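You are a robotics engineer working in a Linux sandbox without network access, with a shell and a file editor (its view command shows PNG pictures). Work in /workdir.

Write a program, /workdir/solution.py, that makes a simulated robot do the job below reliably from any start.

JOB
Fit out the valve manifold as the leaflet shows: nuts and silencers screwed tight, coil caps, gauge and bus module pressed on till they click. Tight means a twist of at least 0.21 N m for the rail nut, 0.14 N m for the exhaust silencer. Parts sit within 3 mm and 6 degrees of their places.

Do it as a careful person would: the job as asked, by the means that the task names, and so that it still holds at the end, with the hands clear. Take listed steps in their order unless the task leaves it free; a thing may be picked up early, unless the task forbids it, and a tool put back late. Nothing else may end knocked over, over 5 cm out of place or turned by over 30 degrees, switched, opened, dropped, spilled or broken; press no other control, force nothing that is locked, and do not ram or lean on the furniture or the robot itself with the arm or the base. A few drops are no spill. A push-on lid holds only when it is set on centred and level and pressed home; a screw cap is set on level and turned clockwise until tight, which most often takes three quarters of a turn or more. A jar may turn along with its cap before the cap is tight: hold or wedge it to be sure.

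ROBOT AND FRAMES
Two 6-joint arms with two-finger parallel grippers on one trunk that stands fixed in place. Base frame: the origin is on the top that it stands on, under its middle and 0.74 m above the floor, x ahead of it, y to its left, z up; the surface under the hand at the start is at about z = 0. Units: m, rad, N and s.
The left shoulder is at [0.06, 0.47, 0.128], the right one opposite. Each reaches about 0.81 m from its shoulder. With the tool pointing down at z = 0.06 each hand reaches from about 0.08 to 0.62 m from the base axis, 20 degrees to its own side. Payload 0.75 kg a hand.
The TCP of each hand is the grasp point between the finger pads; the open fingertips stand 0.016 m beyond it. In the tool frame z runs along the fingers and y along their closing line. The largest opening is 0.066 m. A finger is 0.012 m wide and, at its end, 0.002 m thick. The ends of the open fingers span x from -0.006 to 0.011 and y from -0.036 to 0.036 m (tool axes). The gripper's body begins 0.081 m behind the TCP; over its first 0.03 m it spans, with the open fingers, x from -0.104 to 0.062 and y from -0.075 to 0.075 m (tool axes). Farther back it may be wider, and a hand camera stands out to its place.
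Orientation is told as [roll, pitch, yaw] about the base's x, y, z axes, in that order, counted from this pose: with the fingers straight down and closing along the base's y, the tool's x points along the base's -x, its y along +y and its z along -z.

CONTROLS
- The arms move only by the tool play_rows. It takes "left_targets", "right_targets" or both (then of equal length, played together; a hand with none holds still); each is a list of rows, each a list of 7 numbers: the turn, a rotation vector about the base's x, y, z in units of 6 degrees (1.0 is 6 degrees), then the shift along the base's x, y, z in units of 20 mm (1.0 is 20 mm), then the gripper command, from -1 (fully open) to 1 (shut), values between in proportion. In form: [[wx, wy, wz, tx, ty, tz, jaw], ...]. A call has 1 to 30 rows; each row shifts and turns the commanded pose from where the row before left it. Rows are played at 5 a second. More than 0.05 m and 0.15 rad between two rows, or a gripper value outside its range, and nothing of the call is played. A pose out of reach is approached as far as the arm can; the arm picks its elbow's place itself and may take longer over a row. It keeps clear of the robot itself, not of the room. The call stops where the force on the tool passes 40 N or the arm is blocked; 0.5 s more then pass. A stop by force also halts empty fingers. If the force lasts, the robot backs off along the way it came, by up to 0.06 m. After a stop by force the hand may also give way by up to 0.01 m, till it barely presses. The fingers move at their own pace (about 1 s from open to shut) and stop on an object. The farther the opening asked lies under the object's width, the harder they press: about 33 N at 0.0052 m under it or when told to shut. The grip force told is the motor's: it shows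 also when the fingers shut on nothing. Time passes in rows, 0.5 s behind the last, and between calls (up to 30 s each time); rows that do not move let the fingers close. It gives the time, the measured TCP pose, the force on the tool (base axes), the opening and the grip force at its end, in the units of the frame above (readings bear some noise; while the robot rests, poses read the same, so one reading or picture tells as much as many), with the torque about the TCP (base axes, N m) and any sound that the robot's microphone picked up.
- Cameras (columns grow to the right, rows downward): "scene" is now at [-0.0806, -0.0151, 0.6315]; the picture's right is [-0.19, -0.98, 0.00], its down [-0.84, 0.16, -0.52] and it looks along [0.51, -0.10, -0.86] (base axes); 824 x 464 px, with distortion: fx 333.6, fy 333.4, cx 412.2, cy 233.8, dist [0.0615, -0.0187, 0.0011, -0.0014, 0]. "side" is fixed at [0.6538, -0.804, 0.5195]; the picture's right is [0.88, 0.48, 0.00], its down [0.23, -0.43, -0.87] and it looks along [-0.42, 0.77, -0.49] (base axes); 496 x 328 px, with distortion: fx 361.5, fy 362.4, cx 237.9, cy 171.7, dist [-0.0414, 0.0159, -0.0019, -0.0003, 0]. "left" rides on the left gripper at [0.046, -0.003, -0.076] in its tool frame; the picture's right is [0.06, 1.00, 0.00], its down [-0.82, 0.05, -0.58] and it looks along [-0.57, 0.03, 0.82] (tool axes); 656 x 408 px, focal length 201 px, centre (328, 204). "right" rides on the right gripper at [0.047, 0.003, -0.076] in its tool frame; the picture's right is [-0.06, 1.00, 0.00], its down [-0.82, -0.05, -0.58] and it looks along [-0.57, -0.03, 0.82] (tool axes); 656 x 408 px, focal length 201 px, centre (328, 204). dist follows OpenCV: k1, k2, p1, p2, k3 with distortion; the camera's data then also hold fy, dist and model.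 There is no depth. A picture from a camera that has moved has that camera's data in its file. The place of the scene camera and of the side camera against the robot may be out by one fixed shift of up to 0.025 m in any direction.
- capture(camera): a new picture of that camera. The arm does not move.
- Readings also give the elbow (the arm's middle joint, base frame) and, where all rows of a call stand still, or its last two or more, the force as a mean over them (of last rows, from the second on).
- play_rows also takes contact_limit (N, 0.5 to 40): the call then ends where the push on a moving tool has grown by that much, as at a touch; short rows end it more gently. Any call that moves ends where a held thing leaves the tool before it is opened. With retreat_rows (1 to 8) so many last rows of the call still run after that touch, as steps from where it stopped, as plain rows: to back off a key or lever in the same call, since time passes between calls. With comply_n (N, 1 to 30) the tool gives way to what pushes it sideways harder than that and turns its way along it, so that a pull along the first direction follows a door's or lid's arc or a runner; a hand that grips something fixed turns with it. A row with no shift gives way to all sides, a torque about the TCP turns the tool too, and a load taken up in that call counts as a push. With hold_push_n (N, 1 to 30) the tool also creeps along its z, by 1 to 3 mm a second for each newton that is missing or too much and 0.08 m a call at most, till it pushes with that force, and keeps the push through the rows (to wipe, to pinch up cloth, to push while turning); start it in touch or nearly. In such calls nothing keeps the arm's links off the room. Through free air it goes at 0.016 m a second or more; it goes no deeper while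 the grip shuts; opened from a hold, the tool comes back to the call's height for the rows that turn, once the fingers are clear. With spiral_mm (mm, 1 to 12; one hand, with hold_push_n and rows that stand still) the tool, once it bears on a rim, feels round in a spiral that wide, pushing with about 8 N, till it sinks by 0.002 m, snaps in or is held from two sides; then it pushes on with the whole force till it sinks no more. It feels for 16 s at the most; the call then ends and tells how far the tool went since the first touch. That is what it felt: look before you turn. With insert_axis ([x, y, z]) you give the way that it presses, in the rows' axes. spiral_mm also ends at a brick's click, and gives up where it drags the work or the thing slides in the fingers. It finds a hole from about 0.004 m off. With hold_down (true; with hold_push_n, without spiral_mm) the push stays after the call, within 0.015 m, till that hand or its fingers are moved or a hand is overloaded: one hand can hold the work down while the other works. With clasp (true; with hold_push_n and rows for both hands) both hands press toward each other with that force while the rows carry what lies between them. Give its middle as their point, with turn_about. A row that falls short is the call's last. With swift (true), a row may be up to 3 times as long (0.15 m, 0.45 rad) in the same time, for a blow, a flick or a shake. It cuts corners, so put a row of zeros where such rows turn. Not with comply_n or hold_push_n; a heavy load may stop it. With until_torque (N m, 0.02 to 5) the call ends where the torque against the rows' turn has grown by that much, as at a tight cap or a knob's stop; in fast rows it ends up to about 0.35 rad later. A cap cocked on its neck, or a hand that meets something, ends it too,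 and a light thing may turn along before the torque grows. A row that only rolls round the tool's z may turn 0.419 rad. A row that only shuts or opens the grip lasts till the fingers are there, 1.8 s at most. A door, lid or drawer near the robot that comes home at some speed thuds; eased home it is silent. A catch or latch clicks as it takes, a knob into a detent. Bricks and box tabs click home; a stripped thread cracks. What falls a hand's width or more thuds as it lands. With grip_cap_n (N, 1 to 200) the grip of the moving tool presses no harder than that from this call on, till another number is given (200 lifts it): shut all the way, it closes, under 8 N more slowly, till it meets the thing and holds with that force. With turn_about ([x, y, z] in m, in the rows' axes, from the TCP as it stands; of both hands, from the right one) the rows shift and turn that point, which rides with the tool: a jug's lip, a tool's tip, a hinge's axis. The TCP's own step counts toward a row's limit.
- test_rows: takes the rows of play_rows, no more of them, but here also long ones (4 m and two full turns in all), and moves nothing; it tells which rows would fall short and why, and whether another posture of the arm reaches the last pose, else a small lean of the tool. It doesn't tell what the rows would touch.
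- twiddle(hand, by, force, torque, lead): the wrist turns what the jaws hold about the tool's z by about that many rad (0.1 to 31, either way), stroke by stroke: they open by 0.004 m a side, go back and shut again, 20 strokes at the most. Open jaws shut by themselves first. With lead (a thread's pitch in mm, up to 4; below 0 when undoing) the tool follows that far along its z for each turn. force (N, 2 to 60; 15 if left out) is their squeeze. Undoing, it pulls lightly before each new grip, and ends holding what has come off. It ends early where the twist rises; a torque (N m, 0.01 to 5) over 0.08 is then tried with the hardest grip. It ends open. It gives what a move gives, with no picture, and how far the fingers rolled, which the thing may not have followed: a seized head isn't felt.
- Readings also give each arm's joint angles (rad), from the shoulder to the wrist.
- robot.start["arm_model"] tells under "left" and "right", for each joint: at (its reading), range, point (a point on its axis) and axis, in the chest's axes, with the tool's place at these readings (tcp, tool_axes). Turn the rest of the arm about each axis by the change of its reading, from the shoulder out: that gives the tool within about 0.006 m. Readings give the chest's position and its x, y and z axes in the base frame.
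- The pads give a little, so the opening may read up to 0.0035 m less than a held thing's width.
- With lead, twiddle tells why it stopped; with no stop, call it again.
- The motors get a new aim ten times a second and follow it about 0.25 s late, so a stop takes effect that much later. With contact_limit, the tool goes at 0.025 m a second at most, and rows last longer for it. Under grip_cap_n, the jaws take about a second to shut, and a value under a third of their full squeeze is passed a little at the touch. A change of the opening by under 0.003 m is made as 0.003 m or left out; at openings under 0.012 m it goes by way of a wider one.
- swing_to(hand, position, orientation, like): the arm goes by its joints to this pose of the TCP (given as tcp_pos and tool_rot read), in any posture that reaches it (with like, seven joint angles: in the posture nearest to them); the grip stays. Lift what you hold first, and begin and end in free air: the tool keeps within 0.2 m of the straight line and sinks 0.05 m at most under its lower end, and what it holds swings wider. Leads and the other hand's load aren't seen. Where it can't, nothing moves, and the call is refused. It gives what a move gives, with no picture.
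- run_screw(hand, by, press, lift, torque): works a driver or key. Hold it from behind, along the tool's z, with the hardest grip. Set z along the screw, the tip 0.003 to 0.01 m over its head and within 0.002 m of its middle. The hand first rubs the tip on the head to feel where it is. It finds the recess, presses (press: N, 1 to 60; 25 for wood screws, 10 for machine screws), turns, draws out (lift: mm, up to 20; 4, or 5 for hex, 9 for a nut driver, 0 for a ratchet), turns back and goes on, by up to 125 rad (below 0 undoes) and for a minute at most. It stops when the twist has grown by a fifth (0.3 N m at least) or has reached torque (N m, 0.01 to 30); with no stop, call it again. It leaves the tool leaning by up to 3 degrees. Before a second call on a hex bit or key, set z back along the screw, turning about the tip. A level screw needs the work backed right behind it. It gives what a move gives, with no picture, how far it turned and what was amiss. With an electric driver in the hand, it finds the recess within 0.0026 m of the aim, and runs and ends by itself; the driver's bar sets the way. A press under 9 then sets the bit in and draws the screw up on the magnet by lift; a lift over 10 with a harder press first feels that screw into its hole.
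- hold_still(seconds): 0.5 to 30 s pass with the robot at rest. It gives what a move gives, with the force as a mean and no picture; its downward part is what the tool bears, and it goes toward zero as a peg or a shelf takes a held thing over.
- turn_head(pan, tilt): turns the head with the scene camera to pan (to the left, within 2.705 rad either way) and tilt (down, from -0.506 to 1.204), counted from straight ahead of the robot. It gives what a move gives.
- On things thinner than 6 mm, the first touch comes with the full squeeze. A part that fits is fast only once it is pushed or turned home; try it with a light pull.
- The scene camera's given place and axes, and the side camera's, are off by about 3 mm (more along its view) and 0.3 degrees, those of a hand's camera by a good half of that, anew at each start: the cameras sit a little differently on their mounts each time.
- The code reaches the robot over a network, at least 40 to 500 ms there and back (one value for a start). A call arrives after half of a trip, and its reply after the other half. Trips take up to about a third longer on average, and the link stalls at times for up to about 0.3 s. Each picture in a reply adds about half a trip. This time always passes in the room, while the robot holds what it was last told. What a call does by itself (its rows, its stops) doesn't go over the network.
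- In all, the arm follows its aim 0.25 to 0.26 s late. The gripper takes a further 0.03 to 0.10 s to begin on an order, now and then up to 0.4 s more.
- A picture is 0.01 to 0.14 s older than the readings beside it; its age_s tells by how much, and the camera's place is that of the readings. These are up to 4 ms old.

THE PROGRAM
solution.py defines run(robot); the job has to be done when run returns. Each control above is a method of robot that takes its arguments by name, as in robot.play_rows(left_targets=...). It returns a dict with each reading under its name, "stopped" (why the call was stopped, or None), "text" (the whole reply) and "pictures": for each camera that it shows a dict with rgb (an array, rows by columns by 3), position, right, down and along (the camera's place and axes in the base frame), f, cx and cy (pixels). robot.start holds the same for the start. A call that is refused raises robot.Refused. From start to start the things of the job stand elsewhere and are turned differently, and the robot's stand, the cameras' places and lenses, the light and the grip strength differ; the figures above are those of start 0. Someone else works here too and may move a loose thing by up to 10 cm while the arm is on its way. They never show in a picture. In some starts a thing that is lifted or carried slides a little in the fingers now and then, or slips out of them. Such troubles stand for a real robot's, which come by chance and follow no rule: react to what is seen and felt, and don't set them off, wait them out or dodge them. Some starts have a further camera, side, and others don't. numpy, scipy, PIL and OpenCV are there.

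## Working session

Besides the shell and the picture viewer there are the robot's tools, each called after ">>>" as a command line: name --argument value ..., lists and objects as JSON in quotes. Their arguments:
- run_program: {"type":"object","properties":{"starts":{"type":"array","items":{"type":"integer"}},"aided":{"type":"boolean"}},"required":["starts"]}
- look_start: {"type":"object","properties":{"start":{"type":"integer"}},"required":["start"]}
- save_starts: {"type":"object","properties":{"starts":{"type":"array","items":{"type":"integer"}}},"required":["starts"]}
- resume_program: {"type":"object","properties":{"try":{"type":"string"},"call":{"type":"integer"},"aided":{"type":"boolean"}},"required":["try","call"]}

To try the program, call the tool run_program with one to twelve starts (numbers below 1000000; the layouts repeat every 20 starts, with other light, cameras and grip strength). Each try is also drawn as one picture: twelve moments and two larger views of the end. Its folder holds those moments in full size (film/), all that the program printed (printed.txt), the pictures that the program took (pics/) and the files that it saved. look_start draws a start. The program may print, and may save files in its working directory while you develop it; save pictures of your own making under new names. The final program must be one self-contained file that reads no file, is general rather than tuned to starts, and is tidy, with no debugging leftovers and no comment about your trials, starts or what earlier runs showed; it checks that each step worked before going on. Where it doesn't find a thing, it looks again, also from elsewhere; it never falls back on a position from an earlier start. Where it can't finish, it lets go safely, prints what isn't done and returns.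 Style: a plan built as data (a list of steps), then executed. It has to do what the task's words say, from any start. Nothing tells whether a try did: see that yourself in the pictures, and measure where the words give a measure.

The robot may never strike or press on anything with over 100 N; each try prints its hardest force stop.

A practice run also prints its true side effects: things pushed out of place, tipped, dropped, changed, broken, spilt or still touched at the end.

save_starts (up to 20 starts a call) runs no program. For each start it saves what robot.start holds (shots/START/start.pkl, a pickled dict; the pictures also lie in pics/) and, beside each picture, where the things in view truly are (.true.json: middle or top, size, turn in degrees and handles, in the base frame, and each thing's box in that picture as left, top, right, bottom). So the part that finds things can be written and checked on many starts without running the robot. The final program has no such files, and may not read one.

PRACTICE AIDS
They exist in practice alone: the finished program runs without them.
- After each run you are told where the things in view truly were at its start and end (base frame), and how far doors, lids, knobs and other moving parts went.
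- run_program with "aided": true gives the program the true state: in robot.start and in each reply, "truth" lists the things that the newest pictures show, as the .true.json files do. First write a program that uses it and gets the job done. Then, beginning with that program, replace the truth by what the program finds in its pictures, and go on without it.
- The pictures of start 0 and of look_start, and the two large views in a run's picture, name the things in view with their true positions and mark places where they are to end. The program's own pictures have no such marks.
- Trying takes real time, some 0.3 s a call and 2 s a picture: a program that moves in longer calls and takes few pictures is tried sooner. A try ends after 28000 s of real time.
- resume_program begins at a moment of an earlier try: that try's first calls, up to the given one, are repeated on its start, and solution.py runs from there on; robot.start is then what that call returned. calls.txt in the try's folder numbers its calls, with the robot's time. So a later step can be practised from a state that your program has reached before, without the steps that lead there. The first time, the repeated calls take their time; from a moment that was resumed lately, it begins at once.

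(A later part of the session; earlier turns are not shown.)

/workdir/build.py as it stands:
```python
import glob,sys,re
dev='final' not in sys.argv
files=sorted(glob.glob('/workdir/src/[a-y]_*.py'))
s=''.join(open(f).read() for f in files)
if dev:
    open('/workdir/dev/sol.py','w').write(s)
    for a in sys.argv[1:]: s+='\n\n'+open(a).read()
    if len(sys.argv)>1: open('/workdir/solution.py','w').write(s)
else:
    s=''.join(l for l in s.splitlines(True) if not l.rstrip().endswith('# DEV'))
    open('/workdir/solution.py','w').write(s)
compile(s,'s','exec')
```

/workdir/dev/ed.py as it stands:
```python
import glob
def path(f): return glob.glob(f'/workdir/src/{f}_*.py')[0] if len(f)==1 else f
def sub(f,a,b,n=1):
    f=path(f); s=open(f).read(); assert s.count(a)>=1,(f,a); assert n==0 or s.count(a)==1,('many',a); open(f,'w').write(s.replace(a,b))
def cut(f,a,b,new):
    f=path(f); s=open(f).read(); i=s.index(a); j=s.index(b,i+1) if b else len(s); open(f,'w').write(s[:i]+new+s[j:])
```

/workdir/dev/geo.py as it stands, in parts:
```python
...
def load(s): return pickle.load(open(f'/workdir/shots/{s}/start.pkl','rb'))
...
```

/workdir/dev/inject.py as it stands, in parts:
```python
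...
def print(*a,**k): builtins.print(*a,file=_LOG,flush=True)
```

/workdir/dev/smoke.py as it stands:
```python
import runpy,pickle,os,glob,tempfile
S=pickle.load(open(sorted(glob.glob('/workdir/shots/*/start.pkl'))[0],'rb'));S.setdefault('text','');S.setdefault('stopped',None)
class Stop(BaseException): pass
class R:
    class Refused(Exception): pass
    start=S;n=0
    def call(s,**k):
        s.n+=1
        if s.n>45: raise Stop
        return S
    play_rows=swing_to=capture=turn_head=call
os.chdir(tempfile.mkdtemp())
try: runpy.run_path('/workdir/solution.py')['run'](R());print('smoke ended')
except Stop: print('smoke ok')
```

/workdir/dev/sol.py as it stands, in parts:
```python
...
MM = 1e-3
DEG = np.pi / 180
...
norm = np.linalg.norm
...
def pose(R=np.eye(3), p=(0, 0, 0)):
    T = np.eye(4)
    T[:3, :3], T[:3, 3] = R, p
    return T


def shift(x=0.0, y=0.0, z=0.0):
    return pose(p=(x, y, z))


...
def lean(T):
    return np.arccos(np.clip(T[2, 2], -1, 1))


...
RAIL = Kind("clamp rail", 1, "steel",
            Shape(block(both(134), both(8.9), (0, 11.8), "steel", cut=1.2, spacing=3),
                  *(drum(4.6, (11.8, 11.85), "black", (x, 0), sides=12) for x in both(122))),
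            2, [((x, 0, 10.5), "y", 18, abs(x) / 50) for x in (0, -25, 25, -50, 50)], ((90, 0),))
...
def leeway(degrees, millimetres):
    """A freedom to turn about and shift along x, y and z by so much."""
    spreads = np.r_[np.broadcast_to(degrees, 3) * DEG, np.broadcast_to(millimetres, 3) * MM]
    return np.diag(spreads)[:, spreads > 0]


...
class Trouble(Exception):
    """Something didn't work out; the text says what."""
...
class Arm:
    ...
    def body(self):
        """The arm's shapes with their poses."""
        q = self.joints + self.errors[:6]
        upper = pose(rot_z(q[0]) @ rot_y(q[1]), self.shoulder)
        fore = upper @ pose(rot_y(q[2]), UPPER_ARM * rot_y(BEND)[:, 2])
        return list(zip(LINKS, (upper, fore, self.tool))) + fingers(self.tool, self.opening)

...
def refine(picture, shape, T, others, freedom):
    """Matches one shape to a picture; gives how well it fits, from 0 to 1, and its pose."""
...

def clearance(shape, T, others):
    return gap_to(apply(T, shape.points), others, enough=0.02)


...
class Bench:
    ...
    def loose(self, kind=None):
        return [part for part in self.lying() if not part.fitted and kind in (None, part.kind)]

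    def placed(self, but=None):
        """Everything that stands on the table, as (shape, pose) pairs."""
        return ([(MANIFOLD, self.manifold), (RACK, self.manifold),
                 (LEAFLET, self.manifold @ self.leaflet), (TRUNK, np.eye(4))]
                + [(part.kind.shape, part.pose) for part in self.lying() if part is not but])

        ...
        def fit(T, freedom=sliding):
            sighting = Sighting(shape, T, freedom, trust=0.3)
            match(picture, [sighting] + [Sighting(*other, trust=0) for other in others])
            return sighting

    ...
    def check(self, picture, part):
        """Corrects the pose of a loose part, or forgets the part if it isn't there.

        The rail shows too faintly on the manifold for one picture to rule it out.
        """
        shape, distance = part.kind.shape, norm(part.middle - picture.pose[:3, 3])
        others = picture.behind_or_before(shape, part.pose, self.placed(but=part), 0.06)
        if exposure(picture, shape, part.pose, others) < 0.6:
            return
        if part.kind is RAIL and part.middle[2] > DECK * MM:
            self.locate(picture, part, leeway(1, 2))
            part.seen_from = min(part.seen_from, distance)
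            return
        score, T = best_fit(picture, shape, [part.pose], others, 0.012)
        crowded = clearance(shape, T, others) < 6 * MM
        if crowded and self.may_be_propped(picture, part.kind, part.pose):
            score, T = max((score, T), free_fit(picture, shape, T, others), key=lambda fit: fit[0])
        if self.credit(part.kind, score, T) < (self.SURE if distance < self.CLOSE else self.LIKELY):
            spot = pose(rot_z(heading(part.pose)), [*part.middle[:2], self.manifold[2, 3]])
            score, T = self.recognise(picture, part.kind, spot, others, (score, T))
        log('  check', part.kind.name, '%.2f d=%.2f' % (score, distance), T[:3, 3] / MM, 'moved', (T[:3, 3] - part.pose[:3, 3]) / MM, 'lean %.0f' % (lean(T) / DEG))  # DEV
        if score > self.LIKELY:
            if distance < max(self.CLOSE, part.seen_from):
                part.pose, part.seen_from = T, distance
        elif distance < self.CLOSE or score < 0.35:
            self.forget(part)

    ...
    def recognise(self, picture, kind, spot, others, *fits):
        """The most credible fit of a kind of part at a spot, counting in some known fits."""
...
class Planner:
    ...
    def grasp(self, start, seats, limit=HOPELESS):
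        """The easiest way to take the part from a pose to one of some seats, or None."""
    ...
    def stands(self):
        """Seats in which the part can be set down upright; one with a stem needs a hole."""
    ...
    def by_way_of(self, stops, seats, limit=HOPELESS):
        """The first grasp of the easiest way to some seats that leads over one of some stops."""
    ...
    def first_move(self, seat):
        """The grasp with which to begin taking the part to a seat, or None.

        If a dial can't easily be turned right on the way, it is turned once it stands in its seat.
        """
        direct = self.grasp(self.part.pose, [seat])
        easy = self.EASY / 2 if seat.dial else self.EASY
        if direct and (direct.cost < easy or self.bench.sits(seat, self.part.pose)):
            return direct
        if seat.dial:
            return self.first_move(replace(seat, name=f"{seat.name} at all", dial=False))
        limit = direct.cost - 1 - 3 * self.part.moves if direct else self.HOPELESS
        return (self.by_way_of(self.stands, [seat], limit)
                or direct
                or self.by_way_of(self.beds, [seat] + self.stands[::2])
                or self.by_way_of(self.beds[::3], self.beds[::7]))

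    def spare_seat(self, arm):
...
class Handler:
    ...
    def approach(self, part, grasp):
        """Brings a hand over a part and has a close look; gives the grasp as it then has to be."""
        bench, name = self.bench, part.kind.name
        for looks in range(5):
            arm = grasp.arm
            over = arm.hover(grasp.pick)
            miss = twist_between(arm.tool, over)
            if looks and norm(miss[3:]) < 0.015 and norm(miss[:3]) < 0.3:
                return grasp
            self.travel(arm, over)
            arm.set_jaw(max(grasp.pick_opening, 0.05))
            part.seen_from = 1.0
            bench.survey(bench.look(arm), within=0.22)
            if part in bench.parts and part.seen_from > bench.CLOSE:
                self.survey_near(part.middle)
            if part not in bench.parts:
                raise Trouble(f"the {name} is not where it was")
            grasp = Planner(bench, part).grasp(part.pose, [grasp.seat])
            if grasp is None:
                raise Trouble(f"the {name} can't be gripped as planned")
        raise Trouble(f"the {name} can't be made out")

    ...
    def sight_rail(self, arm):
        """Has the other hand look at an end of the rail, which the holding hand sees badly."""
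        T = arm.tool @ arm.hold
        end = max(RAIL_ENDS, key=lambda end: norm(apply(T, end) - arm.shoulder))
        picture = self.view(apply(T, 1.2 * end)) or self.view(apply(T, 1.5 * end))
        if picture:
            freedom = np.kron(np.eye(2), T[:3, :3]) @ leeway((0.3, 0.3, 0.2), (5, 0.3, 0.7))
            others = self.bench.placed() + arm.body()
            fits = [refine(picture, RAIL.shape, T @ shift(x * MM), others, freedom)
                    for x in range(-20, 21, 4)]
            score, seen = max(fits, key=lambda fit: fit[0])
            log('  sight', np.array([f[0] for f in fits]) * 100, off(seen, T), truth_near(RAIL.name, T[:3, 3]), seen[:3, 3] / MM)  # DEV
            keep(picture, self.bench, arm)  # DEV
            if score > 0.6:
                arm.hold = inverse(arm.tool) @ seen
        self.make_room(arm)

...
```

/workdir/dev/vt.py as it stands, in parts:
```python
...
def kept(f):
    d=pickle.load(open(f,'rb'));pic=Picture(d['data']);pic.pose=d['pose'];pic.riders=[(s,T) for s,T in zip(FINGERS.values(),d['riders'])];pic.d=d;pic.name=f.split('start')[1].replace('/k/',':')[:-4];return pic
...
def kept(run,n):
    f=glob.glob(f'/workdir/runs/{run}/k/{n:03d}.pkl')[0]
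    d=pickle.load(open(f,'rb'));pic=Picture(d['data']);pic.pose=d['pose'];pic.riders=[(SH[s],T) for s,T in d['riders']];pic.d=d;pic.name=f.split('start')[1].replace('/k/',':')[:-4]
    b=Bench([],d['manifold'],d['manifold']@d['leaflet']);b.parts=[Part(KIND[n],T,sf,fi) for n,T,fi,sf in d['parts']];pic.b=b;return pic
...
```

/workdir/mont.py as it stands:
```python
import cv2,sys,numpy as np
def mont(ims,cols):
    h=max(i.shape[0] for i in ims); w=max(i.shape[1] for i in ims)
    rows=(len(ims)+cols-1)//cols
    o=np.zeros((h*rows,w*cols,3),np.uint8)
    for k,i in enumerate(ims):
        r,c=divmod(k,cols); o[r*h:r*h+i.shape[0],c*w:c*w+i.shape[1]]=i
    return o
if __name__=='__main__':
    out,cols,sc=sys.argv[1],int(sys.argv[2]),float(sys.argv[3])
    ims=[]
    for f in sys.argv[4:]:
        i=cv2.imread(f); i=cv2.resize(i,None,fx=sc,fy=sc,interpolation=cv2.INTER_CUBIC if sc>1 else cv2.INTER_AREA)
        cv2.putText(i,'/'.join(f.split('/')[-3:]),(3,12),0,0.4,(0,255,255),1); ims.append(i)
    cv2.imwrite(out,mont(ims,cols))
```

View /workdir/v/a.png

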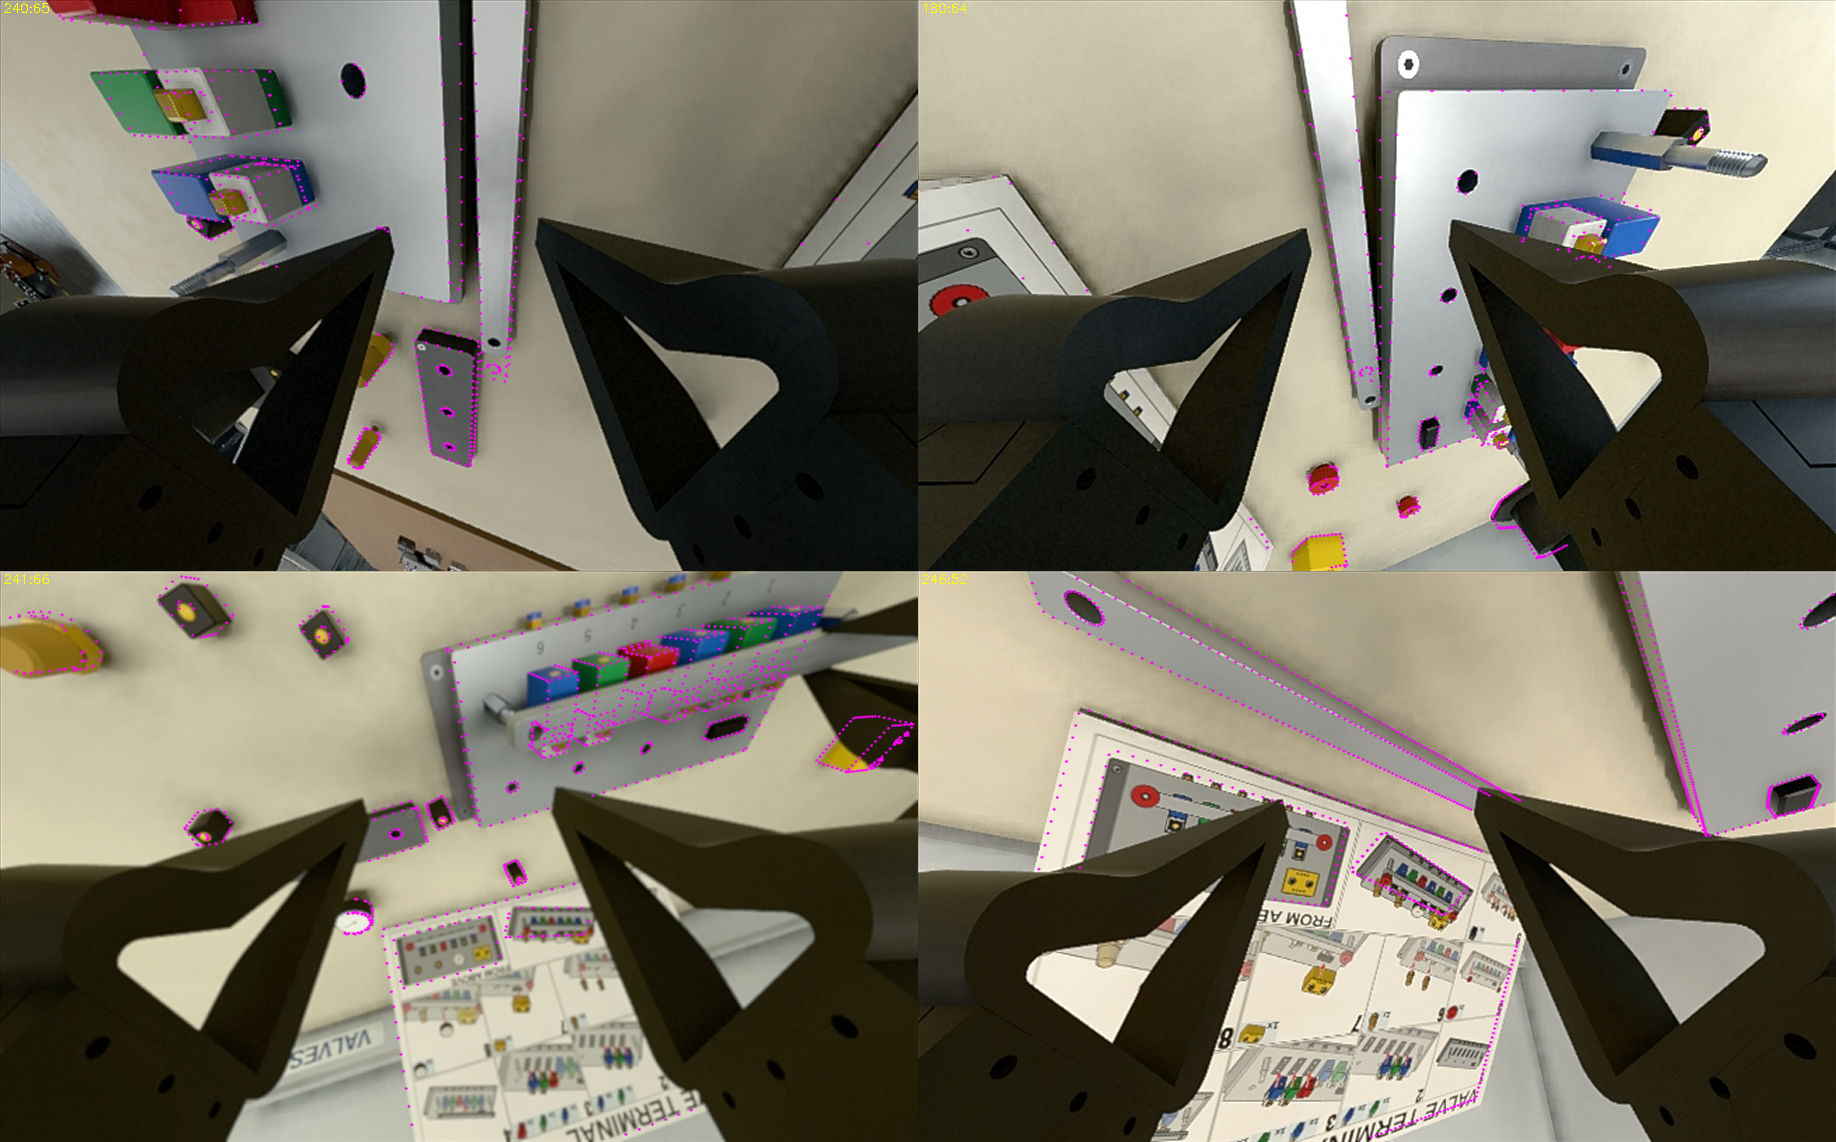

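```bash
cd /workdir/dev && python - <<'EOF'
from ed import *
sub('f','''def clearance(shape, T, others):''','''def lengthwise(picture, T, others, reach):
    """The best fit of the rail within so many mm along its length, which only its ends tell."""
    freedom = np.kron(np.eye(2), T[:3, :3]) @ leeway((0.3, 0.3, 0.2), (5, 0.3, 0.7))
    fits = [refine(picture, RAIL.shape, T @ shift(x * MM), others, freedom)
            for x in range(-reach, reach + 1, 4)]
    return max(fits, key=lambda fit: fit[0] - 0.3 * norm((fit[1] - T)[:3, 3]))


def clearance(shape, T, others):''')
sub('i','''            freedom = np.kron(np.eye(2), T[:3, :3]) @ leeway((0.3, 0.3, 0.2), (5, 0.3, 0.7))
            others = self.bench.placed() + arm.body()
            fits = [refine(picture, RAIL.shape, T @ shift(x * MM), others, freedom)
                    for x in range(-20, 21, 4)]
            score, seen = max(fits, key=lambda fit: fit[0])
            log('  sight', np.array([f[0] for f in fits]) * 100, off''','''            score, seen = lengthwise(picture, T, self.bench.placed() + arm.body(), 24)
            log('  sight %.2f' % score, off''')
sub('g','''            score, T = self.recognise(picture, part.kind, spot, others, (score, T))
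''','''            score, T = self.recognise(picture, part.kind, spot, others, (score, T))
        if part.kind is RAIL and distance < self.CLOSE:
            score, T = lengthwise(picture, T, others, 100)
''')
EOF
cd .. && python build.py >/dev/null; cat > dev/t113.py <<'EOF'
# check() on the lying rail in all close hand pictures: lengthwise error, from the kept pose and from shifted ones
from vt import *
sol.log=lambda *a:0
runs=sum((sorted(glob.glob(f'/workdir/runs/{r}_*')) for r in sys.argv[1].split(',')),[])
for run in runs:
    for f in sorted(glob.glob(run+'/k/*.pkl'))[10:100]:
        d=pickle.load(open(f,'rb'))
        if 'arm' not in d or d['load']: continue
        r=[p for p in d['parts'] if p[0]=='clamp rail' and not p[2] and p[1][2,3]<.01]
        t=[t for t in d['truth'] or [] if t['name']=='clamp rail']
        if not r or not t or norm(r[0][1][:3,3]-d['pose'][:3,3])>.22: continue
        out=[]
        for x in (0,-40,40,-90,90):
            pic=kept(f);b=pic.b;part=b.loose(RAIL)[0];T=part.pose=part.pose@shift(x*MM);part.seen_from=1
            err=lambda T:(np.array(t[0]['centre'])-T[:3,3])@T[:3,0]/MM
            b.check(pic,part)
            if part.pose is T and part in b.parts: out.append('unseen')
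            else: out.append('%+.0f>%+.0f'%(err(T),err(part.pose)) if part in b.parts else 'gone')
            if out==['unseen']: break
        if len(out)>1: print(pic.name,*out)
EOF
cd dev; (OMP_NUM_THREADS=1 python t113.py 034 > /tmp/a.txt &  OMP_NUM_THREADS=1 python t113.py 030 > /tmp/b.txt; wait); cat /tmp/a.txt /tmp/b.txt
```

```text
240:065 -27>-3 unseen -67>-3 unseen -117>-3
241:055 +1>+2 +41>+2 -39>+1 +91>+2 unseen
241:056 +1>+1 +41>+1 -39>+1 unseen -89>+1
242:059 +4>+6 +44>+6 unseen +94>+6 unseen
243:036 +1>+1 +41>+1 -39>+1 unseen unseen
243:050 -0>+3 +40>+2 unseen +90>+2 unseen
244:059 +22>-1 +62>-1 -18>-1 +112>-2 unseen
245:050 -6>-7 +34>-7 -46>-7 +84>-7 unseen
246:050 gone gone gone gone unseen
246:052 -3>-3 +37>-3 -43>-3 unseen -93>-3
246:053 -3>-2 +37>-2 -43>-3 +87>+75 unseen
247:055 -3>-4 +37>-4 -43>-4 +87>-3 unseen
248:066 -2>-2 +38>-1 -42>-2 unseen -92>-100
249:054 +5>+4 +45>+5 -35>+4 unseen -85>-64
250:056 -0>-2 +40>-1 -40>-1 unseen -90>-2
251:065 +2>+3 +42>+3 unseen +92>+3 unseen
180:064 -35>+4 +5>+4 unseen +55>+4 unseen
182:059 +4>+7 +44>+7 unseen +94>+7 unseen
183:036 +1>+1 +41>+1 -39>+1 unseen unseen
183:050 -0>+3 +40>+2 unseen +90>+2 unseen
184:055 +13>-2 +53>-2 -27>-1 +103>-3 unseen
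185:050 -6>-7 +34>-7 -46>-7 +84>-13 unseen
186:053 -1>+0 +39>+0 -41>+0 +89>+0 unseen
187:055 -3>-1 +37>-3 -43>-0 +87>-9 unseen
188:070 -2>-1 +38>-1 -42>-1 unseen -92>-82
189:052 +3>+2 +43>+2 -37>+3 unseen -87>-105
191:065 +2>+4 +42>+3 unseen +92>+4 unseen
192:050 +3>+3 +43>+3 -37>+3 unseen -87>+3
197:058 +2>-0 +42>-1 -38>-0 unseen -88>-0
```

```bash
cd /workdir/dev && python - <<'EOF'
from ed import *
sub('i','''            part.seen_from = 1.0
''','''            part.seen_from, before = 1.0, part.middle
''')
sub('i','''                raise Trouble(f"the {name} is not where it was")
''','''                raise Trouble(f"the {name} is not where it was")
            if looks > 1 and norm(part.middle - before) < 0.01:
                return replace(grasp, pick=shift(*part.middle - before) @ grasp.pick)
''')
sub('h','''        return (self.by_way_of(self.stands, [seat], limit)
                or direct
                or self.by_way_of(self.beds, [seat] + self.stands[::2])
                or self.by_way_of(self.beds[::3], self.beds[::7]))
''','''        return self.by_way_of(self.stands, [seat], limit) or direct or self.by_way_of_bed(seat)

    def by_way_of_bed(self, seat):
        """A grasp to lay the part down so that it is easier to take to a seat, or None."""
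        beds, start = self.beds, self.part.pose
        more_upright = [bed for bed in beds if lean(bed.place) < lean(start) - 30 * DEG]
        return (self.by_way_of(beds, [seat] + self.stands[::2])
                or more_upright and self.grasp(start, more_upright)
                or self.by_way_of(beds[::3], beds[::7]))
''')
EOF
cd .. && python build.py >/dev/null; cat dev/t111.py; cd dev; (OMP_NUM_THREADS=1 timeout 500 python t111.py 1 8 "rail nut" > /tmp/a.txt 2>&1 &  OMP_NUM_THREADS=1 timeout 500 python t111.py 1 8 "coil cap" > /tmp/b.txt 2>&1; wait); cat /tmp/a.txt /tmp/b.txt | cut -c1-250
```

```text
from vt import *
S=pickle.load(open(sorted(glob.glob('/workdir/shots/*/start.pkl'))[0],'rb'))
rb=type('R',(),dict(start=S))();arms=[Arm(rb,n) for n in SHOULDERS]
Arm.can_work_at=lambda s,T:not near_trunk(T)
ALL=STATION_SEATS+[RAIL_SEAT]+NUT_SEATS+SILENCER_SEATS+PRESSED_SEATS
rng=np.random.default_rng(int(sys.argv[1]));N=int(sys.argv[2])
runs=sorted(glob.glob('runs/030_*'))
for K in KINDS:
  if len(sys.argv)>3 and K.name.split()[-1] not in sys.argv[3:] or K is GREEN_VALVE: continue
  for ri,rest in enumerate(K.rests):
    if not ri: continue
    res=[];t0=time.process_time()
    for _ in range(N):
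        run=rng.choice(runs);b=None
        for f in sorted(glob.glob(run+'/k/*.pkl'))[12::3]:
            d=pickle.load(open(f,'rb'))
            if d.get('load')==K.name: break
        b=Bench(arms,d['manifold'],d['manifold']@d['leaflet']);b.parts=[Part(KIND[n],T,sf,fi) for n,T,fi,sf in d['parts']]
        for a in arms: a.elbow_room=0.17+b.manifold[1,3]*np.sign(a.shoulder[1])
        seat=[q for q in ALL if q.kind is K and not any(p.fitted and norm(p.pose[:3,3]-b.goal(q)[:3,3])<.008 for p in b.parts)][0]
        while 1:
            T=b.manifold@pose(rot_z(rng.uniform(0,6.3)),[rng.uniform(-.35,.35),rng.uniform(-.22,.2),0])@rest
            if clearance(K.shape,T,b.obstacles())>.004: break
        part=Part(K,T);b.parts.append(part);s=''
        for k in range(7):
            g=Planner(b,part).first_move(seat)
            if not g: s+=' NONE@%d,%d'%tuple(T[:2,3]/MM);break
            part.pose=b.goal(g.seat);part.moves+=1
            s+=' %s%.0f/%.0f'%(g.seat.name[4:5] if g.seat.name!=seat.name else 'OK',lean(part.pose)/DEG,slant_of(part.pose@inverse(g.hold))/DEG)
            if g.seat.name==seat.name: break
        res.append(s)
    print(K.name,K.falls[ri-1],'%.0fs'%((time.process_time()-t0)/N),' |'.join(res),flush=True)
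```

```bash
cd /workdir; (OMP_NUM_THREADS=1 timeout 550 python dev/t111.py 1 8 nut silencer > /tmp/a.txt 2>&1 &  OMP_NUM_THREADS=1 timeout 550 python dev/t111.py 1 8 cap valve > /tmp/b.txt 2>&1; wait); cat /tmp/a.txt /tmp/b.txt | cut -c1-330
```

```text
rail nut (0, 90) 0s  t0/38 OK0/0 | OK0/60 | t0/52 OK0/0 | OK0/52 | OK0/52 | OK0/60 | OK0/52 | OK0/45
rail nut (0, 180) 16s  t90/52 t0/38 OK0/0 | t90/52 OK0/38 | t180/15 t90/52 OK0/38 | t90/38 OK0/38 | t180/0 t90/52 OK0/38 | t90/38 OK0/38 | t90/38 OK0/45 | t90/52 OK0/38
exhaust silencer (0, 92) 2s  OK0/38 | t92/2 OK0/38 | t92/2 OK0/38 | t92/2 OK0/38 | OK0/45 | OK0/45 | OK0/38 | OK0/38
exhaust silencer (0, 180) 5s  t92/50 OK0/38 | t92/50 OK0/38 | t92/36 OK0/38 | t92/36 OK0/38 | t92/36 OK0/38 | t92/36 OK0/38 | t92/36 OK0/38 | t92/36 OK0/38
blue valve (0, 90) 2s  t90/0 OK0/38 | t0/45 OK0/8 | t90/0 t0/38 OK0/15 | t0/45 OK0/8 | t90/15 OK0/38 | t0/60 OK0/8 | t0/60 t0/0 OK0/15 | t90/15 t0/38 OK0/8
blue valve (0, -90) 2s  t90/0 OK0/38 | NONE@178,-305 | t0/60 OK0/8 | t0/45 OK0/8 | t90/0 t0/38 OK0/8 | t90/15 OK0/38 | NONE@162,-323 | t90/15 OK0/38
blue valve (90, 0) 1s  t0/30 OK0/8 | t0/38 OK0/8 | t0/52 OK0/8 | t0/38 OK0/8 | t0/38 OK0/8 | t0/30 OK0/8 | t0/38 OK0/8 | t0/45 OK0/8
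blue valve (-90, 0) 2s  t0/52 OK0/8 | t90/0 OK0/30 | t90/38 OK0/30 | t0/45 OK0/0 | t90/0 t0/30 OK0/8 | t0/45 OK0/0 | t0/60 OK0/8 | t90/0 OK0/30
blue valve (0, 180) 5s  t90/38 t0/38 OK0/8 | t90/45 OK0/30 | t90/52 t0/38 OK0/8 | t90/52 OK0/38 | t90/60 t0/38 OK0/8 | t90/45 t0/52 OK0/8 | t90/52 OK0/30 | t90/60 t0/30 OK0/8
coil cap (0, 90) 2s  OK0/45 | t0/38 OK0/0 | t90/0 OK0/38 | t90/0 t0/52 OK0/0 | t90/0 OK0/38 | t0/38 OK0/8 | t90/0 OK0/38 | t0/38 OK0/0
coil cap (0, 180) 4s  t90/38 t0/52 OK0/0 | t90/38 t0/52 OK0/0 | t90/38 OK0/45 | t90/38 t0/52 OK0/0 | t90/38 t0/52 OK0/0 | t180/30 t90/38 OK0/45 | t90/38 t90/15 OK0/38 | NONE@181,397
```

```bash
cd /workdir && python build.py final && python dev/lint.py && python build.py dev/trace.py && OMP_NUM_THREADS=1 python dev/smoke.py 2>&1 | tail -3; df -h /workdir | tail -1
```

```text
unused globals []
unknown attrs ['Refused', 'capture', 'equations', 'neighbors', 'play_rows', 'simplices', 'start', 'swing_to', 'test_rows']
unused attrs []
long lines []
smoke ok
/dev/vda        252G   28G   54G  34% /
```

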